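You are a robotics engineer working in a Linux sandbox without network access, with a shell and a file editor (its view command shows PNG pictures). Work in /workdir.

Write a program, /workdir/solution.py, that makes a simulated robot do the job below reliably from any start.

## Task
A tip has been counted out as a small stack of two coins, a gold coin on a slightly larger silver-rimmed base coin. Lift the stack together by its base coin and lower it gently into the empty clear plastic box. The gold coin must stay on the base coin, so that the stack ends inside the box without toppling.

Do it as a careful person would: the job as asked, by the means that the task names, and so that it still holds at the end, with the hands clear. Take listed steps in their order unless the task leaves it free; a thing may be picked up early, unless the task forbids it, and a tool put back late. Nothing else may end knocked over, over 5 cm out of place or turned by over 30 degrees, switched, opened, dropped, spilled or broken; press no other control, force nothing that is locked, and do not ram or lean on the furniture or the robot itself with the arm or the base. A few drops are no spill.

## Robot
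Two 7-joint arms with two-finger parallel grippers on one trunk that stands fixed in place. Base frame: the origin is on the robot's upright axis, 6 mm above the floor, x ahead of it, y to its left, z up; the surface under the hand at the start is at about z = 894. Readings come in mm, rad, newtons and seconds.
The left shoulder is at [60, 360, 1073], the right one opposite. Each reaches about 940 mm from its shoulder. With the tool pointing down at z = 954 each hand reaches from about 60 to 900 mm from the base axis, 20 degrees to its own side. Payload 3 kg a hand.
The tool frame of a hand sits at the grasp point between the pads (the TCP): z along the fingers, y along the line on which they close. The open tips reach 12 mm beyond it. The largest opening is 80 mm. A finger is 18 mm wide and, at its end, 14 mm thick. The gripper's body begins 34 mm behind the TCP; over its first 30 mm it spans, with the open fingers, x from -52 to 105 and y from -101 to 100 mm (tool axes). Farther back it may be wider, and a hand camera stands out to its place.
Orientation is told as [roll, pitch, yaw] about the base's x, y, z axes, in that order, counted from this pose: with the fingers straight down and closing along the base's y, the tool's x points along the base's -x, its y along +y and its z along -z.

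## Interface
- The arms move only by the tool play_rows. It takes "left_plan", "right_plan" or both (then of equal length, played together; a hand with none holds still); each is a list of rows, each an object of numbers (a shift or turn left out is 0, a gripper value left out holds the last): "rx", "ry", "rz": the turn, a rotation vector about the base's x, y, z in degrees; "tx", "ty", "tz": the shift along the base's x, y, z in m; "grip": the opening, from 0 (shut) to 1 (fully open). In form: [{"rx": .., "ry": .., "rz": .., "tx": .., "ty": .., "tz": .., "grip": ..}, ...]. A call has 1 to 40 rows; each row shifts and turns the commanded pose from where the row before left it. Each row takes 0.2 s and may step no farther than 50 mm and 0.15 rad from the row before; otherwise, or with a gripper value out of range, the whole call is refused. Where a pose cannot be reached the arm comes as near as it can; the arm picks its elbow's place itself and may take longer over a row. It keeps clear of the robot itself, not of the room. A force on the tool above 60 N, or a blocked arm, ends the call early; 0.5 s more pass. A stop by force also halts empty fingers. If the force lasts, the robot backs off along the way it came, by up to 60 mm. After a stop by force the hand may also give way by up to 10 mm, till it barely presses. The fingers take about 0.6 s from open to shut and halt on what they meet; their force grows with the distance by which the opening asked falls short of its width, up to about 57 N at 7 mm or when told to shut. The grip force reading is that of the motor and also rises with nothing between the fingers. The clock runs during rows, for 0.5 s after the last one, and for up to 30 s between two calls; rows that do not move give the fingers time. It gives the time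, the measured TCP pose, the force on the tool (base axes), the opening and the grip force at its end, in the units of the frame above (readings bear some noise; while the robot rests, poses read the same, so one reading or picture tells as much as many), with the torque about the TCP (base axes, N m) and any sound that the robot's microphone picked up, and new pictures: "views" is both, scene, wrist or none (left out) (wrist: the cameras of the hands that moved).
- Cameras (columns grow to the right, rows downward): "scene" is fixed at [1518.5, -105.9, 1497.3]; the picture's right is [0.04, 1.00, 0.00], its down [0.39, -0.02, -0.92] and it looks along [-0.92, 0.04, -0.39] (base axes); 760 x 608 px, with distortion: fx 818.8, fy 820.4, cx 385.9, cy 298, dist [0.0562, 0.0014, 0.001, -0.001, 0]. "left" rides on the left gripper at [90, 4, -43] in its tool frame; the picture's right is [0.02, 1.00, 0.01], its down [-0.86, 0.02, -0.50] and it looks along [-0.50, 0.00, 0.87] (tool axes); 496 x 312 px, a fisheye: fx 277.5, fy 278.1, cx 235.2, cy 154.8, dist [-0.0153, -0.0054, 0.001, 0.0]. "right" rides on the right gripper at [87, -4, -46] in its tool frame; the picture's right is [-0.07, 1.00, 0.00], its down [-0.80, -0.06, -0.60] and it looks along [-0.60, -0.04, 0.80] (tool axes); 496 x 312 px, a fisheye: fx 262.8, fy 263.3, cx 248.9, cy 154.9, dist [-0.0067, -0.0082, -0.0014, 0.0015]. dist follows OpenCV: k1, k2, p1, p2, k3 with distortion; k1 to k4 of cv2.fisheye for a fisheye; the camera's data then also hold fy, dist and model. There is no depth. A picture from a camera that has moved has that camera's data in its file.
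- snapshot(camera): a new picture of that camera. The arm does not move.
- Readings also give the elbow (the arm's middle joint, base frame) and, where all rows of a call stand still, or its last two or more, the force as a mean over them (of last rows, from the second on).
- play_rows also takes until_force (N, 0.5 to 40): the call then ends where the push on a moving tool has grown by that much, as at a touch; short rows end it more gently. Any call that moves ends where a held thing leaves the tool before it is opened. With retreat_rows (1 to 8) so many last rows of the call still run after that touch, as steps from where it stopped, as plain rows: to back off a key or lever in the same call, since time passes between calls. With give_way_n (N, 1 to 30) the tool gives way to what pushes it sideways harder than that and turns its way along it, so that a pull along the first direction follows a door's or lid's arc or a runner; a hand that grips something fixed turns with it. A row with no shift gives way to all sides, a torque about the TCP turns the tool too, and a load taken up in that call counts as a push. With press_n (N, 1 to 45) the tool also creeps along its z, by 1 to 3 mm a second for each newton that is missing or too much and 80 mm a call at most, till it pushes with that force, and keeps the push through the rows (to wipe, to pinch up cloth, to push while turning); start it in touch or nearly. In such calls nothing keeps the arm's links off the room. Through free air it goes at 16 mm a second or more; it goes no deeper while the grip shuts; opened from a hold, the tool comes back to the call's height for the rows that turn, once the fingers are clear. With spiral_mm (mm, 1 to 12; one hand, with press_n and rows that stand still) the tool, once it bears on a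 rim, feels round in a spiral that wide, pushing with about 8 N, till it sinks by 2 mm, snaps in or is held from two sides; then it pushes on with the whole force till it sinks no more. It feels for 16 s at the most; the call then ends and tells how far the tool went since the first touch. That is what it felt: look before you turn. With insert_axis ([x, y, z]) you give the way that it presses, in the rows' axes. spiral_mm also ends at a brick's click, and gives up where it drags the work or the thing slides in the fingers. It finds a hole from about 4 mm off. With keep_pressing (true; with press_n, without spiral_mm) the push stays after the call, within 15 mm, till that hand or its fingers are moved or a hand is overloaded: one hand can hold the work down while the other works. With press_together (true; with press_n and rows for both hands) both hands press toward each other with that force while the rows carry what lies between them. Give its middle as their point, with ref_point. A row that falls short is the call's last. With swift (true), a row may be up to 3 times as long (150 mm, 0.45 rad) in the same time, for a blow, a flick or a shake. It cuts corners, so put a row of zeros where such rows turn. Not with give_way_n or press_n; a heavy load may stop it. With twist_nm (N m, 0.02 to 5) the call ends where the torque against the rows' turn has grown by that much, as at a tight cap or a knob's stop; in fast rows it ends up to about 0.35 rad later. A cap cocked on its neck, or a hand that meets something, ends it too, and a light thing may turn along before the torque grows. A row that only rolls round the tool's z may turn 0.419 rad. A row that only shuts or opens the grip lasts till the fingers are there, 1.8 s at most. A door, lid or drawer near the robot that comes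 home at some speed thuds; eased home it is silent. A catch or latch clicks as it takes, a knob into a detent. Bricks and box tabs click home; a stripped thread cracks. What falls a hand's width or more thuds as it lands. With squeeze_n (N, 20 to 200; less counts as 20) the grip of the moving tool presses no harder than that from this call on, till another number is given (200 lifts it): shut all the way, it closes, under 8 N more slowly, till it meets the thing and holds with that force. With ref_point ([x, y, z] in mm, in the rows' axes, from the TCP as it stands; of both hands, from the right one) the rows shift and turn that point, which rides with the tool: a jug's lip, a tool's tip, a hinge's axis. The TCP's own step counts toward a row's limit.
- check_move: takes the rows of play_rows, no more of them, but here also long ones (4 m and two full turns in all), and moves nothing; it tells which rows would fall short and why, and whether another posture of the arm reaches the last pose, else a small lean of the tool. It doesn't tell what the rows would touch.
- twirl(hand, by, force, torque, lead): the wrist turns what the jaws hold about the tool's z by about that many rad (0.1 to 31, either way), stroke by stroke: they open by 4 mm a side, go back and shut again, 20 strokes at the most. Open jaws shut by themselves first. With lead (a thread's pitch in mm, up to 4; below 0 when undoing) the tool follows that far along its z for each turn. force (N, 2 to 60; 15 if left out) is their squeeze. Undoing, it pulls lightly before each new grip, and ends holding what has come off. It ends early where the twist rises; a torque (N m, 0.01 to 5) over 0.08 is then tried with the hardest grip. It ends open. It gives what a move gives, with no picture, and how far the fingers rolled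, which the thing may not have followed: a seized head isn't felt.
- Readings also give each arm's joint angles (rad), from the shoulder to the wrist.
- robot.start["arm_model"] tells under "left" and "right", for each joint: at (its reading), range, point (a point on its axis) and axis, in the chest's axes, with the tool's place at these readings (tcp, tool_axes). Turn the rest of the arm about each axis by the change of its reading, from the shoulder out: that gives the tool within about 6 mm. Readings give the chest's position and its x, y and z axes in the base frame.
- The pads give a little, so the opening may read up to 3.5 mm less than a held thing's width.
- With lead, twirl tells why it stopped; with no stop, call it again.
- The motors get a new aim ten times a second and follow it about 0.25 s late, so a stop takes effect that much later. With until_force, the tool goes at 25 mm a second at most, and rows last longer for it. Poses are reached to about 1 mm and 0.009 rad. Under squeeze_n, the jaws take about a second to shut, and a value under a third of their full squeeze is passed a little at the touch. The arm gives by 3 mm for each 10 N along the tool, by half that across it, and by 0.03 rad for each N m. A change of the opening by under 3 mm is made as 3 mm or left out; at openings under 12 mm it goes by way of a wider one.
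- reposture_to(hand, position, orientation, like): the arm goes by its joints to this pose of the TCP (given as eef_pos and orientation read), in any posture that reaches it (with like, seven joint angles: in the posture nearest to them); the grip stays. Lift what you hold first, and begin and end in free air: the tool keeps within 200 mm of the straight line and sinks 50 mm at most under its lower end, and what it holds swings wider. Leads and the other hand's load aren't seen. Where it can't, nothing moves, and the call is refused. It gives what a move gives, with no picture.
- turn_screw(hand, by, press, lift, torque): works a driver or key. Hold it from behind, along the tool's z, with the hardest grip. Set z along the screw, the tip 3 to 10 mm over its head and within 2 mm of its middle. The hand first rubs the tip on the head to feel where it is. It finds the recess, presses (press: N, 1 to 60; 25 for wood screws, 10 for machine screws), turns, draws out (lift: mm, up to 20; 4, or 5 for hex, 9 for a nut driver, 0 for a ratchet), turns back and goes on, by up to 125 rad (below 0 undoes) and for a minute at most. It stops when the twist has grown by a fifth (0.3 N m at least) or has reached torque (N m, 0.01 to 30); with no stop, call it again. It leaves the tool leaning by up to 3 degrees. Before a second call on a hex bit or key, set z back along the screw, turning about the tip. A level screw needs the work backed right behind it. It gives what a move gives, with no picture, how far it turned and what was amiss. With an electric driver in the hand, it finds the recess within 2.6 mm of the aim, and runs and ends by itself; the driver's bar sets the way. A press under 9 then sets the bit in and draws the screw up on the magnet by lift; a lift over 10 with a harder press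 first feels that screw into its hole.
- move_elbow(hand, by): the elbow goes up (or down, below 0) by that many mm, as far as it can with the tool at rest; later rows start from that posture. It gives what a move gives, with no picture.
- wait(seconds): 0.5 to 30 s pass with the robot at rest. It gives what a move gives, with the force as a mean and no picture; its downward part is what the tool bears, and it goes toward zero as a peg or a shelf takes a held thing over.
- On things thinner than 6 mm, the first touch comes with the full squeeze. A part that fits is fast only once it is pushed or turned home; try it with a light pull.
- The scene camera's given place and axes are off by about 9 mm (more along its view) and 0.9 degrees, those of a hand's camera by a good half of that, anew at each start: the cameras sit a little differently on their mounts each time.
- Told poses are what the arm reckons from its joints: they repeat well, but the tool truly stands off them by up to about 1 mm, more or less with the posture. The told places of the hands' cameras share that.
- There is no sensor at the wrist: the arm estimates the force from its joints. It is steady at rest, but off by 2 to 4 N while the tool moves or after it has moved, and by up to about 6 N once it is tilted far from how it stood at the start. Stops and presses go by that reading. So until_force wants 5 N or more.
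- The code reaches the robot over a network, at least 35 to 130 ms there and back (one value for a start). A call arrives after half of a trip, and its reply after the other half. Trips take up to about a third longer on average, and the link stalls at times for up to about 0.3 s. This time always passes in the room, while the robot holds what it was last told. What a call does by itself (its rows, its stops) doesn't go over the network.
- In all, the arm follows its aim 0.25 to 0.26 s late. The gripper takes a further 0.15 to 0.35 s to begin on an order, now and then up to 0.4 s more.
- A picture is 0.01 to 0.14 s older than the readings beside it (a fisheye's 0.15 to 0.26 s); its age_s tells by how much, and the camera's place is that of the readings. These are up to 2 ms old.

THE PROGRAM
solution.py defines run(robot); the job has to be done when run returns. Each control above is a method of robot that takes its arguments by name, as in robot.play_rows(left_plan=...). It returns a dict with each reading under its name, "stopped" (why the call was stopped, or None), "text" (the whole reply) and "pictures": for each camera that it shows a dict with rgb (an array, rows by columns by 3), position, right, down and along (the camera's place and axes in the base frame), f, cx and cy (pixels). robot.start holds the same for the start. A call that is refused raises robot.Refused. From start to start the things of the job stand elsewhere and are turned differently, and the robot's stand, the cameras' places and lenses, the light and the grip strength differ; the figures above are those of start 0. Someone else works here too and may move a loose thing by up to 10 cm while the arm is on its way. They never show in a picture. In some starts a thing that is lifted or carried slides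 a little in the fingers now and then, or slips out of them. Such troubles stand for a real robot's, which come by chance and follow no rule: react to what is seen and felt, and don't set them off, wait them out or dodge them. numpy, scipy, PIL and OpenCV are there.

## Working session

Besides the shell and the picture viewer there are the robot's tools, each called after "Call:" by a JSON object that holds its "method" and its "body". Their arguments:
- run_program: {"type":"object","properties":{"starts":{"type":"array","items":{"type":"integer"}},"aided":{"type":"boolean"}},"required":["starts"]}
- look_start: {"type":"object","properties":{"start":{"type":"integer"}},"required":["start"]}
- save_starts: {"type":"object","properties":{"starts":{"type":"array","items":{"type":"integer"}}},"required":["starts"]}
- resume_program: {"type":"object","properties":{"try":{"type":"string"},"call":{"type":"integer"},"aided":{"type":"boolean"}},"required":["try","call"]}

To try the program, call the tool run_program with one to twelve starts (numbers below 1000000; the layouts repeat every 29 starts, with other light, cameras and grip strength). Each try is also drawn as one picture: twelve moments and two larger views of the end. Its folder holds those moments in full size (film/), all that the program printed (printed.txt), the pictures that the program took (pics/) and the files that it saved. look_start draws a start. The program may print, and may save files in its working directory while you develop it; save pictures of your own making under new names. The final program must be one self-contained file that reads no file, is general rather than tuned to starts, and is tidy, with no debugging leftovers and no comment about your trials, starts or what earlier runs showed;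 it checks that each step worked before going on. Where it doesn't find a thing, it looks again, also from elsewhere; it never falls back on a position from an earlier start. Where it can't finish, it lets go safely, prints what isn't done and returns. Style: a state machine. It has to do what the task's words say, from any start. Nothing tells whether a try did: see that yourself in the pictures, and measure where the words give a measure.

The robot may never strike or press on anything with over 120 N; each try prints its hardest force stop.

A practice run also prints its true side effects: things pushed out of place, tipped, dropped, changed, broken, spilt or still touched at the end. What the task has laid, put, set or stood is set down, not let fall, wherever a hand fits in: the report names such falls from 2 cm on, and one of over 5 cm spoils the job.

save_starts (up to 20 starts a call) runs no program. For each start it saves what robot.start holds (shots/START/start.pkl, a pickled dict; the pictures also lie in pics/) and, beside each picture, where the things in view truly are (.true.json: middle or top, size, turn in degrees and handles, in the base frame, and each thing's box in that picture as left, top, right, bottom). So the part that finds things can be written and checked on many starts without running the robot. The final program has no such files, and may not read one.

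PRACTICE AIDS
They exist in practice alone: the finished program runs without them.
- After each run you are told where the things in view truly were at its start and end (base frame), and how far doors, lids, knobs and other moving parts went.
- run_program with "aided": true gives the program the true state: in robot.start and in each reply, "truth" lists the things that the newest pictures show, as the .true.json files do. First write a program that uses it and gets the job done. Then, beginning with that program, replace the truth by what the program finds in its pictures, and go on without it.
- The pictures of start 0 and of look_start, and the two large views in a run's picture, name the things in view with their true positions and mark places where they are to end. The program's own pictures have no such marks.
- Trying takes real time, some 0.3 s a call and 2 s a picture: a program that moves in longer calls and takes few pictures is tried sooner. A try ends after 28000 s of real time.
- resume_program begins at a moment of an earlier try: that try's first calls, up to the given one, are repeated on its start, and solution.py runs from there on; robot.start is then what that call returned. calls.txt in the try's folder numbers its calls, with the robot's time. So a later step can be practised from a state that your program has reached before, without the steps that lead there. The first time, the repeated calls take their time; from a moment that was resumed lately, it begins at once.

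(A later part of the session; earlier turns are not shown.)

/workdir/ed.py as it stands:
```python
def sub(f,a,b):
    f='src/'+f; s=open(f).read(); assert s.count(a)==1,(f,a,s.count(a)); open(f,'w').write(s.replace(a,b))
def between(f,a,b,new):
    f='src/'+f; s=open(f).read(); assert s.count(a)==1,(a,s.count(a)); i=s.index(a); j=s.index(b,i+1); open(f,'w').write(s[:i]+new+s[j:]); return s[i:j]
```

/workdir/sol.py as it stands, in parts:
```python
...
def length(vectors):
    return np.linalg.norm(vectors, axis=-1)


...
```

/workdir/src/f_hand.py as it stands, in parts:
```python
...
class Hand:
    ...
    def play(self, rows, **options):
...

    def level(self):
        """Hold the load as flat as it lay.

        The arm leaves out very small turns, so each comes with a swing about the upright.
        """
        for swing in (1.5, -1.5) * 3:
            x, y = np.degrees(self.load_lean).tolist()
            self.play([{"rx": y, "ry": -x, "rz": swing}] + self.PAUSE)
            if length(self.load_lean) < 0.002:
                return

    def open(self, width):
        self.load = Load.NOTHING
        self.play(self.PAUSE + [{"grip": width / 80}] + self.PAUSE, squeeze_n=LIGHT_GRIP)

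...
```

```bash
cd /workdir && cat src/g_job.py
```

```text
# ------------------------------------------------------------ the state machine

class State(Enum):
    SURVEY = auto()
    DECIDE = auto()
    FIND_GOLD = auto()
    FIND_BOX = auto()
    APPROACH = auto()
    GRIP = auto()
    LIFT = auto()
    CARRY = auto()
    HOVER = auto()
    LOWER = auto()
    RELEASE = auto()
    FINISH = auto()
    # for when something has slipped or been moved
    AFTER_SLIP = auto()
    AFTER_BLOCK = auto()
    GLANCE_FOR_BASE = auto()
    FIND_BASE = auto()
    RESTACK = auto()
    PUT_BACK = auto()
    HAND_OVER = auto()
    MAKE_ROOM = auto()
    RETURN_BOX = auto()
    GIVE_UP = auto()
    END = auto()


class Job:
    """Each state is the method of its name, which returns the next state."""

    MAX_VISITS = 20
    SEARCH_SPOTS = [np.array([x, y], float) for x in (680, 540) for y in (0, 220, -220)]
    # The hand's turns and heights for a close look at a coin.
    COIN_LOOKS = ((0.7, 190), (-0.7, 135), (0.8, 135), (0.0, 135), (1.3, 150), (-1.3, 150),
                  (0.35, 170), (-0.35, 170), (1.8, 135), (-1.8, 135), (2.3, 150), (-2.3, 150))

    def __init__(self, robot):
        self.robot = robot
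        self.hands = [Hand(robot, side) for side in SHOULDERS]
        self.hand = None
        self.counter = ROUGH_COUNTER_Z
        self.views = deque(maxlen=10)       # the latest views from above
        self.gold = self.base = self.box = self.last_box = None
        self.coin_hints, self.box_hints = [], []
        self.aim = None                     # where the fingers go down next
        self.pick_up = None                 # the hand's place and turn at its last grip
        self.tried_yaws = []                # since the last grip that found a coin
        self.apart = False                  # the gold coin is not on the base coin
        self.base_last_seen = None
        self.shaken = False                 # the coins may lie off each other's centre
        self.cross_yaw = None               # the turn for the second of two centring grips
        self.box_confirmed = self.box_rechecked = False
        self.box_slid = np.zeros(2)         # how far the hand has moved the box
        self.problem = None

    def run(self):
        state, visits = State.SURVEY, Counter()
        while state is not State.END and visits[State.GIVE_UP] < 3:
            if visits[state] >= self.MAX_VISITS and state is not State.DECIDE:
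                state = self.fail(f"the step {state.name} came up too often")
            visits[state] += 1
            try:
                state = getattr(self, state.name.lower())()
            except Slipped:
                state = State.GIVE_UP if self.problem else State.AFTER_SLIP
            except (Blocked, self.robot.Refused):
                state = State.GIVE_UP if self.problem else State.AFTER_BLOCK
        if self.problem:
            print(f"Not done: the coins are not seen stacked in the box; {self.problem}.")
        else:
            print("Done: the coins lie stacked in the box.")

    # The plain way

    def survey(self):
        """Guess from the first pictures where things are, and take the hand that reaches them."""
        pictures = self.robot.start["pictures"]
        self.views.extend(View(pictures[hand.side], hand.mount) for hand in self.hands)
        views = [*self.views, View(pictures["scene"])]
        ahead, half = np.array([600.0, 0.0]), 330
        discs = [[(disc.xy, disc.roundness ** 4)
                  for disc in find_discs(view, ahead, half, self.counter + STACK_TOP)]
                 for view in views]
        boxes = [[(box.xy, box.score ** 3)
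                  for box in find_boxes(view, ahead, half, self.counter, free_height=True)]
                 for view in views]
        self.coin_hints, self.box_hints = self.best_agreed(discs), self.best_agreed(boxes)
        self.take_hand(self.best_hand(self.coin_hints + self.box_hints or [ahead]))
        return State.DECIDE

    def decide(self):
        """Choose the next step by what the hand holds and what is known."""
        load = self.hand.load
        if load is Load.NOTHING and not self.gold:
            return State.FIND_GOLD
        if self.apart and not self.base:
            return State.GLANCE_FOR_BASE if load is Load.GOLD else State.FIND_BASE
        if not self.box:
            return State.FIND_BOX
        if load is Load.NOTHING:
            return self.decide_pick_up()
        goal = self.base if self.apart else self.box
        if self.spare_reach(self.hand, goal.xy) < 0:
            return State.HAND_OVER
        return State.CARRY if self.box.distance(goal.xy) < 0 else State.RESTACK

    def decide_pick_up(self):
        if self.box.distance(self.gold.xy) < 0:
            return State.RETURN_BOX if length(self.box_slid) > 30 else State.FINISH
        goal = self.base if self.apart else self.box
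        for places in ([self.gold.xy, goal.xy], [self.gold.xy]):
            if self.spare_reach(self.hand, places) > 0:
                return State.MAKE_ROOM if self.hemmed_in() else State.APPROACH
            if self.spare_reach(self.best_hand(places), places) > 0:
                self.take_hand(self.best_hand(places))
                return self.look_again(self.gold.xy)
        return self.fail("they are out of reach")

    def find_gold(self):
        self.gold, self.box = self.search_coin(GOLD_RADIUS), None
        if not self.gold:
            return self.fail("the gold coin can't be found")
        if self.pick_up is None:
            self.counter = self.gold.place[2] - STACK_TOP
        offset = self.gold.base_offset()
        if offset is not None:
            self.apart = length(offset) > BASE_RADIUS
            self.base = Coin(at_height(self.gold.xy + offset, self.gold.place[2] - 1), [])
        return State.DECIDE

    def find_box(self):
        """Take for the box only what shows as one from two sides."""
        for spot in self.box_hints + self.SEARCH_SPOTS:
            first = self.look_from(spot, 200, -0.4)
            guesses = find_boxes(first, spot, 180, self.counter, free_height=True)
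            for guess in [guess for guess in guesses if shows_box(first, guess)][:2]:
                views = [self.look_from(guess.xy, 170, 0.4), first]
                options = find_boxes(views[0], guess.xy, 120, guess.foot)[:2] + [guess]
                box = max((refine_box(views, option, free_height=True) for option in options),
                          key=lambda option: option.score)
                if box.score > 0.3 and all(shows_box(view, box) for view in views):
                    self.note_box(box)
                    return State.DECIDE
        return self.fail("the box can't be found")

    def approach(self):
        """Bring the open fingers down over the gold coin, checking that it is still there."""
        hand, shift, wanted_yaw = self.hand, np.zeros(2), self.cross_yaw
        if self.base and length(self.base.xy - self.gold.xy) < 55:
            offset = self.base.xy - self.gold.xy
            if self.apart:      # keep the fingers off the base coin
                wanted_yaw = bearing(offset)
            else:               # let them push the coins into line
                shift, wanted_yaw, self.shaken = offset / 2, bearing(offset) + np.pi / 2, True
        yaw = self.yaw_beside_box(self.gold.xy, wanted_yaw)
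        self.tried_yaws.append(yaw)
        self.travel(self.gold.xy + shift, TRAVEL_HEIGHT, yaw)
        hand.open(40 + 2 * length(shift))
        for height in (TRAVEL_HEIGHT - STACK_TOP, 65, 26):
            hand.sink_to(self.gold.xy + shift, self.gold.place[2] + height)
            view = hand.look()
            disc = measure_disc(view, self.gold.xy, self.gold.place[2])
            if disc and length(disc.xy - self.gold.xy) > 6:
                return self.look_again(disc.xy)
            if disc and not disc.glare and disc.roundness > 0.8:
                self.gold = hand.locate(self.gold.sightings + [disc], disc.place[2]) or self.gold
        self.aim = self.gold.xy + shift
        return State.GRIP if disc or shows_gold(view, self.gold.place) else self.look_again(self.aim)

    def grip(self):
        """Shut the fingers with their tips on the surface; the opening tells what they hold."""
        hand = self.hand
        top = self.gold.place[2]
        due = top - GOLD_THICK - BASE_THICK + TIP
        hand.touch_down(self.aim, due, doubt=12)
        self.pick_up, error = (hand.xy, hand.z, hand.yaw), hand.z - due
        hand.shut(FIRM_GRIP)
        if hand.load is Load.STACK and not hand.calibrated:
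            hand.calibrated = bool(hand.locate(self.gold.sightings, top + error, z_spread=0.3))
            self.note_box(refine_box(self.box.views, self.box, free_height=True))
        if hand.load is not Load.NOTHING:
            as_expected = self.apart == (hand.load is Load.GOLD)
            self.apart = hand.load is Load.GOLD
            self.tried_yaws, self.cross_yaw, self.box_rechecked = [], None, False
            if self.shaken and not self.apart:
                self.shaken, self.cross_yaw = False, hand.yaw + np.pi / 2
            elif as_expected:
                return State.LIFT
        hand.open(40)
        return self.look_again(hand.xy)

    def lift(self):
        self.travel(self.hand.xy, CARRY_HEIGHT, self.hand.yaw)
        return State.DECIDE

    def carry(self):
        """Stop short of the box, so that only a load that is still whole goes over it."""
        hand = self.hand
        aim, yaw = self.way_into_box()
        share = np.mean(self.box.distance(np.linspace(hand.xy, aim)) > 30)
        if share > 0.2:
            self.travel(hand.xy + share * (aim - hand.xy), CARRY_HEIGHT, yaw)
        return State.HOVER

    def hover(self):
        """Hold the load over the box, and check that the box still stands there."""
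        self.box_confirmed = False
        self.aim, yaw = self.way_into_box()
        self.travel(self.aim, CARRY_HEIGHT, yaw, views="wrist")
        view = self.hand.look(CloseView)
        seen = refine_box([view], self.box.shifted(best_shift(view, self.box)), step=0.8)
        if length(seen.xy - self.box.xy) < 7 and seen.score > 0.15:
            self.box = refine_box((view, *self.box.views[-2:]), self.box, step=0.8, free_height=True)
            self.box_confirmed = True
        elif shows_box(view, seen):
            self.note_box(seen)
            return self.look_again()
        elif not self.box_rechecked:
            self.box, self.box_rechecked = None, True
            return self.look_again()
        if self.apart:
            self.base = self.base_in_box(view) or self.base
        self.aim, yaw = self.way_into_box()
        if abs(yaw - self.hand.yaw) > 0.06 or length(self.aim - self.hand.xy) > 4:
            self.travel(self.aim, CARRY_HEIGHT, yaw)
        return State.LOWER

    def lower(self):
        """Go down into the box until the hand's body meets the rim."""
        hand, deepest = self.hand, self.box.rim - PALM
        if self.box_confirmed:
            hand.move(self.aim, deepest + 6, hand.yaw, stride=10)
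        hand.touch_down(self.aim, deepest, doubt=3)
        return State.RELEASE

    def release(self):
        """Let go with the coins level, so that they land flat and stay together."""
        self.hand.level()
        self.hand.open(30)
        self.apart = False
        return self.look_again(self.hand.xy)

    def finish(self):
        if self.apart:
            return self.fail("the gold coin lies in it, but not on the base coin")
        self.withdraw()
        return State.END

    # Recoveries

    def after_slip(self):
        """Take the coins to be apart until a look shows otherwise."""
        self.shaken = self.apart = True
        return self.look_again(self.hand.xy)

    def after_block(self):
        self.box = None
        return self.look_again()

    def glance_for_base(self):
        """Unless the base coin shows in the box, free the hand for a search."""
        hand = self.hand
        self.base = self.box and self.base_in_box(hand.look())
        if not self.base:
            return State.PUT_BACK
        self.aim = self.base.xy
        fits = np.interp(hand.yaw, YAWS, finger_gaps(self.box, self.aim)) > 2
        return State.LOWER if fits and hand.z < self.box.rim else State.DECIDE

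    def find_base(self):
        """A base coin that shows nowhere may be under the gold coin after all."""
        self.base = self.search_coin(CORE_RADIUS, not_at=self.gold.xy)
        if self.base:
            self.base_last_seen = self.base.xy
        elif self.base_last_seen is None or length(self.base_last_seen - self.gold.xy) < 20:
            self.apart = False
        else:
            return self.fail("the base coin can't be found")
        return State.DECIDE

    def restack(self):
        """Lay the gold coin back on the base coin."""
        yaw = self.yaw_beside_box(self.base.xy)
        if yaw is None:
            return State.PUT_BACK
        self.travel(self.base.xy, CARRY_HEIGHT, yaw, views="wrist")
        base = self.spot_base(self.hand.look(), self.base.xy, 15, self.base.place[2]) or self.base
        self.set_down(base.xy, base.place[2] + TIP)
        self.shaken, self.apart, self.base_last_seen = True, False, None
        return self.look_again(base.xy)

    def put_back(self):
        """Free the hand by laying its load down where it was picked up."""
        xy, z, yaw = self.pick_up
        self.travel(xy, CARRY_HEIGHT, yaw)
        self.set_down(xy, z)
        return self.look_again(xy)

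    def hand_over(self):
        """Lay the load down on a bare spot that both hands reach."""
        grid = square_grid((560, 0), 150, 5)
        bare = ndimage.distance_transform_edt(
            ~clutter(self.views, at_height(grid, self.counter)), sampling=5)
        reach = [hand.spare_reach(grid, self.counter + TRAVEL_HEIGHT) for hand in self.hands]
        from_pick_up = length(grid - self.pick_up[0])
        off_pad_edge = np.maximum(40 - from_pick_up, from_pick_up - 105)
        room = np.min([bare - 40, self.box.distance(grid) - 70, off_pad_edge, *reach], 0)
        xy = grid[np.unravel_index(room.argmax(), room.shape)]
        yaw = self.yaw_beside_box(xy)
        if room.max() < 0 or yaw is None or not self.reachable(self.box.xy):
            return self.fail("the box is out of reach")
        self.travel(xy, CARRY_HEIGHT, yaw)
        self.set_down(xy, self.counter + TIP + 3)
        return self.look_again(xy)

    def make_room(self):
        """Slide the box away from a coin that has fallen too near it for the hand."""
        box, xy = self.box, self.hemmed_in().xy
        coins = np.array([coin.xy for coin in (self.gold, self.base)
                          if coin and box.distance(coin.xy) > 0])
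        kept_off = np.minimum(box.distance(coins), BASE_RADIUS + 8) - 0.5
        turn_costs = self.turn_costs(xy)

        def cost(shift):
            way = [box.shifted(shift * share) for share in (0.1, 0.3, 0.6, 1)]
            if (any((step.distance(coins) < kept_off).any() for step in way)
                    or self.spare_reach(self.hand, way[-1].xy) < 0):
                return np.inf
            ground = clutter(self.views, at_height(way[-1].floor(), box.foot)).mean()
            best_turn = np.min(turn_costs[box_gaps(way[-1], xy) > 12], initial=np.inf)
            return best_turn + length(shift) / 30 + 60 * ground

        shift = min((distance * way for distance in (25, 45, 65, 85, 110)
                     for way in heading(np.arange(24) * np.pi / 12)), key=cost)
        if cost(shift) == np.inf:
            return self.fail("a coin lies too near the box for the hand")
        self.slide_box(shift)
        return self.look_again(self.gold.xy)

    def return_box(self):
        self.slide_box(-self.box_slid)
        return self.look_again(self.box_hints[0])

    def give_up(self):
        if self.hand.load is not Load.NOTHING:
            self.put_back()
        self.withdraw()
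        return State.END

    # What is known

    def fail(self, problem):
        self.problem = problem
        return State.GIVE_UP

    def note_box(self, box):
        self.box = self.last_box = box
        self.box_hints, self.counter = [box.xy], box.foot

    def hint_at(self, xy):
        """Make this the first place to look for a coin."""
        self.coin_hints = [xy] + [old for old in self.coin_hints if length(old - xy) > 80][:1]

    def look_again(self, xy=None):
        if xy is not None:
            self.hint_at(xy)
        self.gold = self.base = None
        return State.DECIDE

    def spare_reach(self, hand, places):
        return np.min(hand.spare_reach(np.array(places), self.counter + TRAVEL_HEIGHT))

    def best_hand(self, places):
        return max(self.hands, key=lambda hand: self.spare_reach(hand, places))

    def reachable(self, xy, slack=0):
        return self.spare_reach(self.best_hand(xy), xy) > -slack

    def best_agreed(self, finds):
        """From each view's (place, weight) pairs, a list of the place that they back the most."""
        def backing(xy):
            return sum(max((weight / (1 + (length(xy - place) / 50) ** 2) for place, weight in found),
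                           default=0) for found in finds)

        places = [xy for found in finds for xy, _ in found if self.reachable(xy, slack=40)]
        return sorted(places, key=backing)[-1:]

    def hemmed_in(self):
        """A coin so close beside the box that the hand can't get down to it, or None."""
        coins = [self.gold, self.base] if self.apart else [self.gold]
        return next((coin for coin in coins if self.box.distance(coin.xy) > 0
                     and self.yaw_beside_box(coin.xy) is None), None)

    def veiled(self, xy, yaw):
        """Whether a hand over this place, turned so, would see it through the box."""
        sight_line = xy - np.linspace(0, 50, 6)[:, None] * heading(yaw)
        distances = self.last_box.distance(sight_line) if self.last_box else [0]
        return distances[0] > 0 and min(distances[1:]) < GOLD_RADIUS

    # Looking

    def look_from(self, xy, height, yaw):
        self.travel(self.hand.within_reach(xy, self.counter + height), height, yaw, views="wrist")
        self.views.append(self.hand.look())
        return self.views[-1]

    def search_coin(self, radius, not_at=None):
        """Look from one place after another for the coin with a yellow disc of this radius."""
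        hinted = [(spot, yaw) for yaw in (0.0, 0.8) for spot in self.coin_hints]
        for spot, yaw in hinted + [(spot, -0.3) for spot in self.SEARCH_SPOTS]:
            view = self.look_from(spot, SURVEY_HEIGHT, yaw)
            discs = [disc for disc in find_discs(view, spot, 220, self.counter + STACK_TOP - 2)
                     if -3 < disc.radius - radius < 1.5 and self.reachable(disc.xy, slack=40)
                     and (not_at is None or length(disc.xy - not_at) > GOLD_RADIUS)]
            discs.sort(key=lambda disc: length(disc.xy - spot) / 400 - disc.roundness)
            for disc in discs[:2]:
                coin = self.examine(disc)
                if coin and coin.has_radius(radius):
                    self.hint_at(coin.xy)
                    return coin
        return None

    def examine(self, first):
        """Look at a disc from several sides: the coin that it is, or None."""
        hand = self.hand
        needed, half = (3, 12) if hand.calibrated else (4, 35)
        sightings, place, misses = [] if first.glare else [first], first.place, 0
        for yaw, height in sorted(self.COIN_LOOKS, key=lambda look: self.veiled(first.xy, look[0])):
            if misses > len(sightings) + 1 or not hand.can_turn(place[:2], yaw):
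                continue
            discs = find_discs(self.look_from(place[:2], height, yaw), place[:2], half, place[2])
            disc = min(discs, key=lambda disc: length(disc.place - place), default=None)
            if disc is None or disc.glare:
                misses += 1
                continue
            sightings.append(disc)
            coin = hand.locate(sightings, first.place[2])
            if coin is None or len(sightings) == needed:
                return coin
            place = coin.place
        return None

    def base_in_box(self, view):
        base = self.spot_base(view, self.box.xy, BOX_HALF, self.box.foot + BOX_WALL + BASE_THICK)
        return base if base and self.box.distance(base.xy) < 0 else None

    def spot_base(self, view, xy, half, z):
        """The base coin as one view shows it, or None."""
        for disc in find_discs(view, xy, half, z):
            coin = Coin(disc.place, [disc])
            if disc.roundness > 0.75 and coin.has_radius(CORE_RADIUS):
                self.base_last_seen = coin.xy
                self.hint_at(coin.xy)
                return coin
        return None

    # Moving

    def take_hand(self, hand):
        if self.hand:
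            self.withdraw()
        self.hand = hand
        next(other for other in self.hands if other is not hand).park()

    def travel(self, xy, height, yaw, views="none"):
        self.hand.move(xy, self.counter + height, yaw, self.counter + CARRY_HEIGHT, views=views)

    def withdraw(self):
        xy = self.hand.within_reach(self.hand.xy, self.counter + SURVEY_HEIGHT)
        self.travel(xy, SURVEY_HEIGHT, 0.0)

    def set_down(self, xy, z):
        """Lower the load until it rests, with the TCP at about z, and let go of it."""
        self.hand.touch_down(xy, z, doubt=7)
        self.hand.open(36)

    def slide_box(self, shift):
        """Take the box by the nearest of its whole walls, and slide it over the counter."""
        hand, box = self.hand, self.box
        walls = box.xy + BOX_HALF * heading(box.yaw + np.arange(1, 4) * np.pi / 2)
        wall = max(walls, key=lambda xy: self.spare_reach(hand, xy))
        yaws = wrapped(bearing(wall - box.xy) + np.array([-0.5, 0.5]) * np.pi, 2 * np.pi)
        self.travel(wall, TRAVEL_HEIGHT, min(yaws[hand.can_turn(wall, yaws)], key=abs))
        hand.open(24)
        hand.sink_to(wall, box.rim - 8)
        hand.shut(LIGHT_GRIP)
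        start = hand.xy
        try:
            hand.move(start + shift, hand.z, hand.yaw, stride=6)
        finally:
            self.note_box(box.shifted(hand.xy - start))
            self.box, self.box_slid = None, self.box_slid + hand.xy - start
            hand.open(24)

    def turn_costs(self, xy):
        """For each of YAWS, how ill it suits a hand that goes down to the counter here."""
        costs = np.abs(YAWS) + sum(weight * crowding(self.views, xy, self.counter + height)
                                   for height, weight in ((TIP + PALM, 0.5), (80, 0.1)))
        return np.where(self.hand.can_turn(xy, YAWS), costs, np.inf)

    def yaw_beside_box(self, xy, wanted_yaw=None):
        """The turn at which the hand best gets down to the counter here, or None."""
        gaps = box_gaps(self.box, xy)
        costs = self.turn_costs(xy) + np.where(gaps > 5, np.maximum(20 - gaps, 0) / 2, np.inf)
        for yaw in self.tried_yaws:
            costs += 3 * np.cos(YAWS - yaw) ** 2
        if wanted_yaw is not None:
            costs += 6 * np.abs(wrapped(YAWS - wanted_yaw, np.pi))
        return YAWS[costs.argmin()] if costs.min() < np.inf else None

    def way_into_box(self):
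        """The place and turn for the fingers: at the box's middle, or over a base coin in it."""
        box, hand = self.box, self.hand
        for aim in np.linspace(self.base.xy if self.apart else box.xy, box.xy, 20):
            gaps = np.where(hand.can_turn(aim, YAWS), finger_gaps(box, aim), -np.inf)
            if gaps.max() > 2:
                break
        costs = (np.abs(YAWS - hand.yaw) - 4 * np.minimum(gaps, 7)
                 + 0.1 * crowding(self.views, aim, box.rim - 10))
        return aim, YAWS[costs.argmin()]


def run(robot):
    Job(robot).run()
```

```bash
cd /workdir && python - <<'E'
from ed import *
s=open('src/f_hand.py').read()
a=s.index('    def level(self):'); b=s.index('    def open(self, width):')
s=s[:a]+'''    def level(self):
        """Hold the load as flat as it lay. The joints overshoot small turns, so ask for half."""
        turn = []
        for tolerance in np.linspace(0.002, 0.005, 12):
            self.play(turn + self.PAUSE)
            if length(self.load_lean) < tolerance:
                return
            x, y = np.degrees(self.load_lean / 2).tolist()
            turn = [{"rx": y, "ry": -x}]

'''+s[b:]
open('src/f_hand.py','w').write(s)
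E
sh build.sh; sh dev.sh 2>&1 | tail -3; cat dev.sh; ls runs | tail -5
```

```text
SgbAGU[after_block]b[after_block]b[after_block]b[after_slip]ge[after_block]g[after_block]g
ran out of replies
sh build.sh; cat sol.py harness.py $1 > solution.py; python smoke.py 2>&1 | tail -4; python -m pyflakes sol.py 2>/dev/null
031_start6503
032_start134
032_start135
032_start136
032_start137
```

Call:
{"method": "run_program", "body": {"starts": [138,139,140,141,142,143,144,145]}}

```text
start 138: the program ran to its end; ended at 88 s after 36 calls; force stops 0; side effects: none; picture: runs/033_start138/film.png
truly, at the start (base frame, mm): two euro coin middle [655.0, 53.0, 898.0], turned -95.0 degrees; note box middle [640.0, -232.0, 935.0], turned 150.0 degrees; fifty cent coin middle [655.0, 53.0, 900.0], turned -95.0 degrees; receipt pad middle [655.0, 53.0, 894.0], turned -95.0 degrees; pay out key middle [818.0, 66.0, 924.0], slid to -0.0 (shut 0.0, open 2.0); plus key middle [760.0, -288.0, 910.0], slid to -0.0 (shut 0.0, open 2.0); equals key middle [763.0, -260.0, 910.0], slid to -0.0 (shut 0.0, open 2.0); ok key middle [814.0, 14.0, 924.0], slid to -0.0 (shut 0.0, open 2.0); comma key middle [765.0, -233.0, 910.0], slid to -0.0 (shut 0.0, open 2.0)
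truly, at the end (base frame, mm): two euro coin middle [640.0, -230.0, 895.0], turned -81.0 degrees; note box middle [640.0, -232.0, 935.0], turned 150.0 degrees; fifty cent coin middle [641.0, -231.0, 897.0], turned -81.0 degrees; comma key middle [765.0, -233.0, 910.0], slid to -0.0 (shut 0.0, open 2.0); equals key middle [763.0, -260.0, 910.0], slid to -0.0 (shut 0.0, open 2.0); zero key middle [767.0, -205.0, 910.0], slid to -0.0 (shut 0.0, open 2.0); plus key middle [760.0, -288.0, 910.0], slid to -0.0 (shut 0.0, open 2.0); two key middle [791.0, -235.0, 910.0], slid to -0.0 (shut 0.0, open 2.0); three key middle [789.0, -263.0, 910.0], slid to -0.0 (shut 0.0, open 2.0); one key middle [793.0, -207.0, 910.0], slid to -0.0 (shut 0.0, open 2.0); minus key middle [786.0, -290.0, 910.0], slid to -0.0 (shut 0.0, open 2.0); player card middle [786.0, -94.0, 939.0], turned -91.0 degrees; five key middle [817.0, -237.0, 910.0], slid to -0.0 (shut 0.0, open 2.0); six key middle [814.0, -265.0, 910.0], slid to -0.0 (shut 0.0, open 2.0); four key middle [819.0, -209.0, 910.0], slid to -0.0 (shut 0.0, open 2.0); times key middle [812.0, -293.0, 910.0], slid to -0.0 (shut 0.0, open 2.0)
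truly, parts that move: pay out key slides from 0 (shut) to 2 (open) mm: -0 at the start, -0 to -0 on the way, -0 at the end; plus key slides from 0 (shut) to 2 (open) mm: -0 at the start, -0 to -0 on the way, -0 at the end; equals key slides from 0 (shut) to 2 (open) mm: -0 at the start, -0 to -0 on the way, -0 at the end; ok key slides from 0 (shut) to 2 (open) mm: -0 at the start, -0 to -0 on the way, -0 at the end; comma key slides from 0 (shut) to 2 (open) mm: -0 at the start, -0 to -0 on the way, -0 at the end; plus ten key slides from 0 (shut) to 2 (open) mm: -0 at the start, -0 to -0 on the way, -0 at the end; plus five key slides from 0 (shut) to 2 (open) mm: -0 at the start, -0 to -0 on the way, -0 at the end; zero key slides from 0 (shut) to 2 (open) mm: -0 at the start, -0 to -0 on the way, -0 at the end
Done: the coins lie stacked in the box.
SgbAGUCHLRgbF

start 139: the program ran to its end; ended at 81 s after 31 calls; force stops 0; side effects: none; picture: runs/033_start139/film.png
truly, at the start (base frame, mm): two euro coin middle [674.0, 51.0, 904.0], turned -93.0 degrees; note box middle [669.0, -188.0, 941.0], turned 120.0 degrees; fifty cent coin middle [674.0, 51.0, 906.0], turned -93.0 degrees; receipt pad middle [674.0, 51.0, 900.0], turned -93.0 degrees; pay out key middle [837.0, 70.0, 930.0], slid to -0.0 (shut 0.0, open 2.0); plus key middle [778.0, -269.0, 916.0], slid to -0.0 (shut 0.0, open 2.0); ok key middle [835.0, 18.0, 930.0], slid to -0.0 (shut 0.0, open 2.0); equals key middle [780.0, -241.0, 916.0], slid to -0.0 (shut 0.0, open 2.0); comma key middle [782.0, -213.0, 916.0], slid to -0.0 (shut 0.0, open 2.0); minus key middle [804.0, -270.0, 916.0], slid to -0.0 (shut 0.0, open 2.0); plus five key middle [875.0, 68.0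, 930.0], slid to -0.0 (shut 0.0, open 2.0); three key middle [806.0, -243.0, 916.0], slid to -0.0 (shut 0.0, open 2.0); zero key middle [784.0, -185.0, 916.0], slid to -0.0 (shut 0.0, open 2.0); plus ten key middle [873.0, 16.0, 930.0], slid to -0.0 (shut 0.0, open 2.0); two key middle [808.0, -215.0, 916.0], slid to -0.0 (shut 0.0, open 2.0); player card middle [823.0, -100.0, 945.0], turned -86.0 degrees
truly, at the end (base frame, mm): two euro coin middle [668.0, -188.0, 901.0], turned -107.0 degrees; note box middle [669.0, -188.0, 941.0], turned 120.0 degrees; fifty cent coin middle [668.0, -188.0, 903.0], turned -107.0 degrees; zero key middle [784.0, -185.0, 916.0], slid to -0.0 (shut 0.0, open 2.0); comma key middle [782.0, -213.0, 916.0], slid to -0.0 (shut 0.0, open 2.0); equals key middle [780.0, -241.0, 916.0], slid to -0.0 (shut 0.0, open 2.0); plus key middle [778.0, -269.0, 916.0], slid to -0.0 (shut 0.0, open 2.0); one key middle [810.0, -187.0, 916.0], slid to -0.0 (shut 0.0, open 2.0); player card middle [823.0, -100.0, 945.0], turned -86.0 degrees; two key middle [808.0, -215.0, 916.0], slid to -0.0 (shut 0.0, open 2.0); three key middle [806.0, -243.0, 916.0], slid to -0.0 (shut 0.0, open 2.0); minus key middle [804.0, -270.0, 916.0], slid to -0.0 (shut 0.0, open 2.0); four key middle [836.0, -189.0, 916.0], slid to -0.0 (shut 0.0, open 2.0); five key middle [834.0, -216.0, 916.0], slid to -0.0 (shut 0.0, open 2.0); six key middle [832.0, -244.0, 916.0], slid to -0.0 (shut 0.0, open 2.0); player card middle [859.0, -97.0, 945.0], turned -86.0 degrees
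truly, parts that move: pay out key slides from 0 (shut) to 2 (open) mm: -0 at the start, -0 to -0 on the way, -0 at the end; plus key slides from 0 (shut) to 2 (open) mm: -0 at the start, -0 to -0 on the way, -0 at the end; ok key slides from 0 (shut) to 2 (open) mm: -0 at the start, -0 to -0 on the way, -0 at the end; equals key slides from 0 (shut) to 2 (open) mm: -0 at the start, -0 to -0 on the way, -0 at the end; comma key slides from 0 (shut) to 2 (open) mm: -0 at the start, -0 to -0 on the way, -0 at the end; minus key slides from 0 (shut) to 2 (open) mm: -0 at the start, -0 to -0 on the way, -0 at the end; plus five key slides from 0 (shut) to 2 (open) mm: -0 at the start, -0 to -0 on the way, -0 at the end; three key slides from 0 (shut) to 2 (open) mm: -0 at the start, -0 to -0 on the way, -0 at the end
Done: the coins lie stacked in the box.
SgbAGUCHLRgbF

start 140: the program ran to its end; ended at 96 s after 38 calls; force stops 0; side effects: none; picture: runs/033_start140/film.png
truly, at the start (base frame, mm): two euro coin middle [630.0, 54.0, 913.0], turned -95.0 degrees; note box middle [572.0, -71.0, 950.0], turned 31.0 degrees; fifty cent coin middle [630.0, 54.0, 915.0], turned -95.0 degrees; receipt pad middle [630.0, 54.0, 909.0], turned -95.0 degrees; equals key middle [719.0, -258.0, 925.0], slid to -0.0 (shut 0.0, open 2.0); plus key middle [717.0, -286.0, 925.0], slid to -0.0 (shut 0.0, open 2.0); comma key middle [722.0, -230.0, 925.0], slid to -0.0 (shut 0.0, open 2.0); zero key middle [724.0, -202.0, 925.0], slid to -0.0 (shut 0.0, open 2.0); three key middle [745.0, -260.0, 925.0], slid to -0.0 (shut 0.0, open 2.0); minus key middle [743.0, -288.0, 925.0], slid to -0.0 (shut 0.0, open 2.0); two key middle [747.0, -232.0, 925.0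], slid to -0.0 (shut 0.0, open 2.0); player card middle [732.0, -77.0, 953.0], turned -96.0 degrees; pay out key middle [794.0, 67.0, 939.0], slid to -0.0 (shut 0.0, open 2.0); one key middle [750.0, -205.0, 925.0], slid to -0.0 (shut 0.0, open 2.0); six key middle [771.0, -263.0, 925.0], slid to -0.0 (shut 0.0, open 2.0); times key middle [769.0, -290.0, 925.0], slid to -0.0 (shut 0.0, open 2.0)
truly, at the end (base frame, mm): two euro coin middle [572.0, -70.0, 910.0], turned -116.0 degrees; note box middle [572.0, -71.0, 950.0], turned 31.0 degrees; fifty cent coin middle [573.0, -72.0, 912.0], turned -109.0 degrees; player card middle [732.0, -77.0, 953.0], turned -96.0 degrees; receipt pad middle [633.0, 55.0, 909.0], turned -94.0 degrees; player card middle [768.0, -81.0, 953.0], turned -96.0 degrees; zero key middle [724.0, -202.0, 925.0], slid to -0.0 (shut 0.0, open 2.0); player card middle [804.0, -84.0, 953.0], turned -96.0 degrees; comma key middle [722.0, -230.0, 925.0], slid to -0.0 (shut 0.0, open 2.0); ok key middle [790.0, 15.0, 939.0], slid to -0.0 (shut 0.0, open 2.0); one key middle [750.0, -205.0, 925.0], slid to -0.0 (shut 0.0, open 2.0); card rack middle [802.0, -84.0, 919.0], turned -96.0 degrees; equals key middle [719.0, -258.0, 925.0], slid to -0.0 (shut 0.0, open 2.0); two key middle [747.0, -232.0, 925.0], slid to -0.0 (shut 0.0, open 2.0); four key middle [776.0, -207.0, 925.0], slid to -0.0 (shut 0.0, open 2.0); player card middle [840.0, -88.0, 953.0], turned -96.0 degrees
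truly, parts that move: equals key slides from 0 (shut) to 2 (open) mm: -0 at the start, -0 to -0 on the way, -0 at the end; plus key slides from 0 (shut) to 2 (open) mm: -0 at the start, -0 to -0 on the way, -0 at the end; comma key slides from 0 (shut) to 2 (open) mm: -0 at the start, -0 to -0 on the way, -0 at the end; zero key slides from 0 (shut) to 2 (open) mm: -0 at the start, -0 to -0 on the way, -0 at the end; three key slides from 0 (shut) to 2 (open) mm: -0 at the start, -0 to -0 on the way, -0 at the end; minus key slides from 0 (shut) to 2 (open) mm: -0 at the start, -0 to -0 on the way, -0 at the end; two key slides from 0 (shut) to 2 (open) mm: -0 at the start, -0 to -0 on the way, -0 at the end; pay out key slides from 0 (shut) to 2 (open) mm: -0 at the start, -0 to -0 on the way, -0 at the end
Done: the coins lie stacked in the box.
SgbAGUCHLRgbF

start 141: the program ran to its end; ended at 83 s after 32 calls; force stops 0; side effects: none; picture: runs/033_start141/film.png
truly, at the start (base frame, mm): two euro coin middle [668.0, 30.0, 905.0], turned -97.0 degrees; note box middle [672.0, -259.0, 942.0], turned 6.0 degrees; fifty cent coin middle [668.0, 30.0, 908.0], turned -97.0 degrees; receipt pad middle [668.0, 30.0, 901.0], turned -97.0 degrees; pay out key middle [832.0, 38.0, 932.0], slid to -0.0 (shut 0.0, open 2.0); ok key middle [826.0, -14.0, 932.0], slid to -0.0 (shut 0.0, open 2.0); player card middle [830.0, -118.0, 946.0], turned -97.0 degrees; plus five key middle [870.0, 33.0, 932.0], slid to -0.0 (shut 0.0, open 2.0); plus ten key middle [864.0, -18.0, 932.0], slid to -0.0 (shut 0.0, open 2.0)
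truly, at the end (base frame, mm): two euro coin middle [673.0, -260.0, 902.0], turned -135.0 degrees; note box middle [672.0, -259.0, 942.0], turned 6.0 degrees; fifty cent coin middle [673.0, -260.0, 905.0], turned -135.0 degrees; comma key middle [769.0, -259.0, 918.0], slid to -0.0 (shut 0.0, open 2.0); equals key middle [765.0, -287.0, 918.0], slid to -0.0 (shut 0.0, open 2.0); zero key middle [772.0, -231.0, 918.0], slid to -0.0 (shut 0.0, open 2.0); plus key middle [762.0, -315.0, 918.0], slid to -0.0 (shut 0.0, open 2.0); two key middle [794.0, -262.0, 918.0], slid to -0.0 (shut 0.0, open 2.0); three key middle [791.0, -290.0, 918.0], slid to -0.0 (shut 0.0, open 2.0); one key middle [798.0, -234.0, 918.0], slid to -0.0 (shut 0.0, open 2.0); minus key middle [788.0, -318.0, 918.0], slid to -0.0 (shut 0.0, open 2.0); five key middle [820.0, -265.0, 918.0], slid to -0.0 (shut 0.0, open 2.0); six key middle [817.0, -293.0, 918.0], slid to -0.0 (shut 0.0, open 2.0); four key middle [823.0, -237.0, 918.0], slid to -0.0 (shut 0.0, open 2.0); times key middle [814.0, -321.0, 918.0], slid to -0.0 (shut 0.0, open 2.0); calculator middle [829.0, -280.0, 907.0], turned -97.0 degrees
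truly, parts that move: pay out key slides from 0 (shut) to 2 (open) mm: -0 at the start, -0 to -0 on the way, -0 at the end; ok key slides from 0 (shut) to 2 (open) mm: -0 at the start, -0 to -0 on the way, -0 at the end; plus five key slides from 0 (shut) to 2 (open) mm: -0 at the start, -0 to -0 on the way, -0 at the end; plus ten key slides from 0 (shut) to 2 (open) mm: -0 at the start, -0 to -0 on the way, -0 at the end; zero key slides from 0 (shut) to 2 (open) mm: -0 at the start, -0 to -0 on the way, -0 at the end; one key slides from 0 (shut) to 2 (open) mm: -0 at the start, -0 to -0 on the way, -0 at the end; equals key slides from 0 (shut) to 2 (open) mm: -0 at the start, -0 to -0 on the way, -0 at the end; comma key slides from 0 (shut) to 2 (open) mm: -0 at the start, -0 to -0 on the way, -0 at the end
Done: the coins lie stacked in the box.
SgbAGUCHLRgbF

start 142: the program ran to its end; ended at 80 s after 31 calls; force stops 0; side effects: none; picture: runs/033_start142/film.png
truly, at the start (base frame, mm): two euro coin middle [628.0, 58.0, 898.0], turned -94.0 degrees; note box middle [644.0, -97.0, 935.0], turned -76.0 degrees; plus key middle [735.0, -283.0, 911.0], slid to -0.0 (shut 0.0, open 2.0); equals key middle [737.0, -256.0, 911.0], slid to -0.0 (shut 0.0, open 2.0); comma key middle [740.0, -228.0, 911.0], slid to -0.0 (shut 0.0, open 2.0); zero key middle [742.0, -200.0, 911.0], slid to -0.0 (shut 0.0, open 2.0); minus key middle [761.0, -286.0, 911.0], slid to -0.0 (shut 0.0, open 2.0); three key middle [763.0, -258.0, 911.0], slid to -0.0 (shut 0.0, open 2.0); two key middle [765.0, -230.0, 911.0], slid to -0.0 (shut 0.0, open 2.0); fifty cent coin middle [628.0, 58.0, 901.0], turned -94.0 degrees; one key middle [768.0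, -202.0, 911.0], slid to -0.0 (shut 0.0, open 2.0); receipt pad middle [628.0, 58.0, 894.0], turned -94.0 degrees; times key middle [787.0, -288.0, 911.0], slid to -0.0 (shut 0.0, open 2.0); six key middle [789.0, -260.0, 911.0], slid to -0.0 (shut 0.0, open 2.0); five key middle [791.0, -232.0, 911.0], slid to -0.0 (shut 0.0, open 2.0); ten euro banknote middle [762.0, -353.0, 896.0], its own corners [[697.0, -383.0, 895.0], [823.0, -390.0, 895.0], [827.0, -323.0, 895.0], [700.0, -316.0, 895.0]], 100% lying open
truly, at the end (base frame, mm): two euro coin middle [646.0, -98.0, 895.0], turned -89.0 degrees; note box middle [645.0, -97.0, 935.0], turned -76.0 degrees; fifty cent coin middle [646.0, -98.0, 898.0], turned -88.0 degrees; player card middle [779.0, -102.0, 939.0], turned -90.0 degrees; player card middle [815.0, -102.0, 939.0], turned -90.0 degrees; zero key middle [742.0, -200.0, 911.0], slid to -0.0 (shut 0.0, open 2.0); comma key middle [740.0, -228.0, 911.0], slid to -0.0 (shut 0.0, open 2.0); one key middle [768.0, -202.0, 911.0], slid to -0.0 (shut 0.0, open 2.0); ok key middle [788.0, 19.0, 925.0], slid to -0.0 (shut 0.0, open 2.0); player card middle [851.0, -101.0, 939.0], turned -90.0 degrees; two key middle [765.0, -230.0, 911.0], slid to -0.0 (shut 0.0, open 2.0); receipt pad middle [629.0, 58.0, 894.0], turned -94.0 degrees; four key middle [794.0, -204.0, 911.0], slid to -0.0 (shut 0.0, open 2.0); equals key middle [737.0, -256.0, 911.0], slid to -0.0 (shut 0.0, open 2.0); five key middle [791.0, -232.0, 911.0], slid to -0.0 (shut 0.0, open 2.0); three key middle [763.0, -258.0, 911.0], slid to -0.0 (shut 0.0, open 2.0)
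truly, parts that move: plus key slides from 0 (shut) to 2 (open) mm: -0 at the start, -0 to -0 on the way, -0 at the end; equals key slides from 0 (shut) to 2 (open) mm: -0 at the start, -0 to -0 on the way, -0 at the end; comma key slides from 0 (shut) to 2 (open) mm: -0 at the start, -0 to -0 on the way, -0 at the end; zero key slides from 0 (shut) to 2 (open) mm: -0 at the start, -0 to -0 on the way, -0 at the end; minus key slides from 0 (shut) to 2 (open) mm: -0 at the start, -0 to -0 on the way, -0 at the end; three key slides from 0 (shut) to 2 (open) mm: -0 at the start, -0 to -0 on the way, -0 at the end; two key slides from 0 (shut) to 2 (open) mm: -0 at the start, -0 to -0 on the way, -0 at the end; one key slides from 0 (shut) to 2 (open) mm: -0 at the start, -0 to -0 on the way, -0 at the end
Done: the coins lie stacked in the box.
SgbAGUCHLRgbF

start 143: the program ran to its end; ended at 97 s after 39 calls; force stops 0; side effects: none; picture: runs/033_start143/film.png
truly, at the start (base frame, mm): two euro coin middle [684.0, 74.0, 898.0], turned -90.0 degrees; note box middle [684.0, -172.0, 935.0], turned 128.0 degrees; fifty cent coin middle [684.0, 74.0, 901.0], turned -90.0 degrees; receipt pad middle [684.0, 74.0, 894.0], turned -90.0 degrees; plus key middle [811.0, -252.0, 911.0], slid to -0.0 (shut 0.0, open 2.0); pay out key middle [846.0, 100.0, 925.0], slid to -0.0 (shut 0.0, open 2.0); equals key middle [807.0, -225.0, 911.0], slid to -0.0 (shut 0.0, open 2.0); comma key middle [804.0, -197.0, 911.0], slid to -0.0 (shut 0.0, open 2.0); ok key middle [846.0, 48.0, 925.0], slid to -0.0 (shut 0.0, open 2.0); minus key middle [836.0, -249.0, 911.0], slid to -0.0 (shut 0.0, open 2.0); zero key middle [800.0, -169.0, 911.0], slid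 to -0.0 (shut 0.0, open 2.0); three key middle [833.0, -221.0, 911.0], slid to -0.0 (shut 0.0, open 2.0)
truly, at the end (base frame, mm): two euro coin middle [684.0, -172.0, 895.0], turned -96.0 degrees; note box middle [684.0, -172.0, 935.0], turned 128.0 degrees; fifty cent coin middle [683.0, -172.0, 898.0], turned -96.0 degrees; player card middle [807.0, -85.0, 939.0], turned -83.0 degrees; zero key middle [800.0, -169.0, 911.0], slid to -0.0 (shut 0.0, open 2.0); comma key middle [804.0, -197.0, 911.0], slid to -0.0 (shut 0.0, open 2.0); equals key middle [807.0, -225.0, 911.0], slid to -0.0 (shut 0.0, open 2.0); one key middle [826.0, -166.0, 911.0], slid to -0.0 (shut 0.0, open 2.0); two key middle [829.0, -194.0, 911.0], slid to -0.0 (shut 0.0, open 2.0); plus key middle [811.0, -252.0, 911.0], slid to -0.0 (shut 0.0, open 2.0); player card middle [843.0, -81.0, 939.0], turned -83.0 degrees; three key middle [833.0, -221.0, 911.0], slid to -0.0 (shut 0.0, open 2.0); four key middle [852.0, -163.0, 911.0], slid to -0.0 (shut 0.0, open 2.0); minus key middle [836.0, -249.0, 911.0], slid to -0.0 (shut 0.0, open 2.0); five key middle [855.0, -190.0, 911.0], slid to -0.0 (shut 0.0, open 2.0); six key middle [859.0, -218.0, 911.0], slid to -0.0 (shut 0.0, open 2.0)
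truly, parts that move: plus key slides from 0 (shut) to 2 (open) mm: -0 at the start, -0 to -0 on the way, -0 at the end; pay out key slides from 0 (shut) to 2 (open) mm: -0 at the start, -0 to -0 on the way, -0 at the end; equals key slides from 0 (shut) to 2 (open) mm: -0 at the start, -0 to -0 on the way, -0 at the end; comma key slides from 0 (shut) to 2 (open) mm: -0 at the start, -0 to -0 on the way, -0 at the end; ok key slides from 0 (shut) to 2 (open) mm: -0 at the start, -0 to -0 on the way, -0 at the end; minus key slides from 0 (shut) to 2 (open) mm: -0 at the start, -0 to -0 on the way, -0 at the end; zero key slides from 0 (shut) to 2 (open) mm: -0 at the start, -0 to -0 on the way, -0 at the end; three key slides from 0 (shut) to 2 (open) mm: -0 at the start, -0 to -0 on the way, -0 at the end
Done: the coins lie stacked in the box.
SgbAGUCHbCHLRgbF

start 144: the program ran to its end; ended at 79 s after 33 calls; force stops 0; side effects: none; picture: runs/033_start144/film.png
truly, at the start (base frame, mm): two euro coin middle [697.0, 22.0, 911.0], turned -96.0 degrees; note box middle [586.0, -118.0, 948.0], turned -19.0 degrees; fifty cent coin middle [697.0, 22.0, 914.0], turned -96.0 degrees; receipt pad middle [697.0, 22.0, 907.0], turned -96.0 degrees; player card middle [791.0, -149.0, 952.0], turned -83.0 degrees; pay out key middle [861.0, 29.0, 938.0], slid to -0.0 (shut 0.0, open 2.0); equals key middle [795.0, -295.0, 924.0], slid to -0.0 (shut 0.0, open 2.0); plus key middle [791.0, -323.0, 924.0], slid to -0.0 (shut 0.0, open 2.0); comma key middle [798.0, -268.0, 924.0], slid to -0.0 (shut 0.0, open 2.0); zero key middle [801.0, -240.0, 924.0], slid to -0.0 (shut 0.0, open 2.0); ok key middle [855.0, -22.0, 938.0], slid to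 -0.0 (shut 0.0, open 2.0); three key middle [820.0, -298.0, 924.0], slid to -0.0 (shut 0.0, open 2.0); plus five key middle [898.0, 25.0, 938.0], slid to -0.0 (shut 0.0, open 2.0); minus key middle [817.0, -326.0, 924.0], slid to -0.0 (shut 0.0, open 2.0); two key middle [824.0, -270.0, 924.0], slid to -0.0 (shut 0.0, open 2.0)
truly, at the end (base frame, mm): two euro coin middle [587.0, -117.0, 908.0], turned -74.0 degrees; note box middle [586.0, -118.0, 948.0], turned -19.0 degrees; fifty cent coin middle [588.0, -118.0, 911.0], turned -74.0 degrees; player card middle [791.0, -149.0, 952.0], turned -83.0 degrees; receipt pad middle [697.0, 23.0, 907.0], turned -96.0 degrees; player card middle [826.0, -144.0, 952.0], turned -83.0 degrees; zero key middle [801.0, -240.0, 924.0], slid to -0.0 (shut 0.0, open 2.0); player card middle [862.0, -140.0, 952.0], turned -83.0 degrees; comma key middle [798.0, -268.0, 924.0], slid to -0.0 (shut 0.0, open 2.0); one key middle [827.0, -243.0, 924.0], slid to -0.0 (shut 0.0, open 2.0); equals key middle [795.0, -295.0, 924.0], slid to -0.0 (shut 0.0, open 2.0); ok key middle [855.0, -22.0, 938.0], slid to -0.0 (shut 0.0, open 2.0); card rack middle [860.0, -140.0, 917.0], turned -83.0 degrees; two key middle [824.0, -270.0, 924.0], slid to -0.0 (shut 0.0, open 2.0); plus key middle [791.0, -323.0, 924.0], slid to -0.0 (shut 0.0, open 2.0); player card middle [898.0, -136.0, 952.0], turned -83.0 degrees
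truly, parts that move: pay out key slides from 0 (shut) to 2 (open) mm: -0 at the start, -0 to -0 on the way, -0 at the end; equals key slides from 0 (shut) to 2 (open) mm: -0 at the start, -0 to -0 on the way, -0 at the end; plus key slides from 0 (shut) to 2 (open) mm: -0 at the start, -0 to -0 on the way, -0 at the end; comma key slides from 0 (shut) to 2 (open) mm: -0 at the start, -0 to -0 on the way, -0 at the end; zero key slides from 0 (shut) to 2 (open) mm: -0 at the start, -0 to -0 on the way, -0 at the end; ok key slides from 0 (shut) to 2 (open) mm: -0 at the start, -0 to -0 on the way, -0 at the end; three key slides from 0 (shut) to 2 (open) mm: -0 at the start, -0 to -0 on the way, -0 at the end; plus five key slides from 0 (shut) to 2 (open) mm: -0 at the start, -0 to -0 on the way, -0 at the end
Done: the coins lie stacked in the box.
SgbAGUCHLRgbF

start 145: the program ran to its end; ended at 91 s after 36 calls; force stops 0; side effects: none; picture: runs/033_start145/film.png
truly, at the start (base frame, mm): two euro coin middle [656.0, 89.0, 901.0], turned -93.0 degrees; note box middle [584.0, -182.0, 938.0], turned -24.0 degrees; plus key middle [782.0, -230.0, 913.0], slid to -0.0 (shut 0.0, open 2.0); equals key middle [784.0, -202.0, 913.0], slid to -0.0 (shut 0.0, open 2.0); comma key middle [786.0, -174.0, 913.0], slid to -0.0 (shut 0.0, open 2.0); zero key middle [788.0, -147.0, 913.0], slid to -0.0 (shut 0.0, open 2.0); minus key middle [808.0, -232.0, 913.0], slid to -0.0 (shut 0.0, open 2.0); three key middle [810.0, -204.0, 913.0], slid to -0.0 (shut 0.0, open 2.0); fifty cent coin middle [656.0, 89.0, 903.0], turned -93.0 degrees; two key middle [812.0, -176.0, 913.0], slid to -0.0 (shut 0.0, open 2.0); ten euro banknote middle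 [799.0, -318.0, 899.0], its own corners [[735.0, -350.0, 898.0], [862.0, -353.0, 898.0], [864.0, -286.0, 898.0], [737.0, -283.0, 898.0]], 100% lying open; receipt pad middle [656.0, 89.0, 897.0], turned -93.0 degrees; player card middle [793.0, -60.0, 942.0], turned -93.0 degrees; one key middle [814.0, -148.0, 913.0], slid to -0.0 (shut 0.0, open 2.0); times key middle [834.0, -234.0, 913.0], slid to -0.0 (shut 0.0, open 2.0); six key middle [836.0, -206.0, 913.0], slid to -0.0 (shut 0.0, open 2.0)
truly, at the end (base frame, mm): two euro coin middle [585.0, -182.0, 898.0], turned -75.0 degrees; note box middle [584.0, -182.0, 938.0], turned -24.0 degrees; fifty cent coin middle [603.0, -183.0, 900.0], turned -68.0 degrees; equals key middle [784.0, -202.0, 913.0], slid to -0.0 (shut 0.0, open 2.0); comma key middle [786.0, -174.0, 913.0], slid to -0.0 (shut 0.0, open 2.0); plus key middle [782.0, -230.0, 913.0], slid to -0.0 (shut 0.0, open 2.0); zero key middle [788.0, -147.0, 913.0], slid to -0.0 (shut 0.0, open 2.0); player card middle [793.0, -60.0, 942.0], turned -93.0 degrees; three key middle [810.0, -204.0, 913.0], slid to -0.0 (shut 0.0, open 2.0); two key middle [812.0, -176.0, 913.0], slid to -0.0 (shut 0.0, open 2.0); minus key middle [808.0, -232.0, 913.0], slid to -0.0 (shut 0.0, open 2.0); one key middle [814.0, -148.0, 913.0], slid to -0.0 (shut 0.0, open 2.0); player card middle [829.0, -62.0, 942.0], turned -93.0 degrees; six key middle [836.0, -206.0, 913.0], slid to -0.0 (shut 0.0, open 2.0); five key middle [838.0, -178.0, 913.0], slid to -0.0 (shut 0.0, open 2.0); times key middle [834.0, -234.0, 913.0], slid to -0.0 (shut 0.0, open 2.0)
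truly, parts that move: plus key slides from 0 (shut) to 2 (open) mm: -0 at the start, -0 to -0 on the way, -0 at the end; equals key slides from 0 (shut) to 2 (open) mm: -0 at the start, -0 to -0 on the way, -0 at the end; comma key slides from 0 (shut) to 2 (open) mm: -0 at the start, -0 to -0 on the way, -0 at the end; zero key slides from 0 (shut) to 2 (open) mm: -0 at the start, -0 to -0 on the way, -0 at the end; minus key slides from 0 (shut) to 2 (open) mm: -0 at the start, -0 to -0 on the way, -0 at the end; three key slides from 0 (shut) to 2 (open) mm: -0 at the start, -0 to -0 on the way, -0 at the end; two key slides from 0 (shut) to 2 (open) mm: -0 at the start, -0 to -0 on the way, -0 at the end; one key slides from 0 (shut) to 2 (open) mm: -0 at the start, -0 to -0 on the way, -0 at the end
Not done: the coins are not seen stacked in the box; the gold coin lies in it, but not on the base coin.
SgbAGUCHLRgbF[give_up]
```

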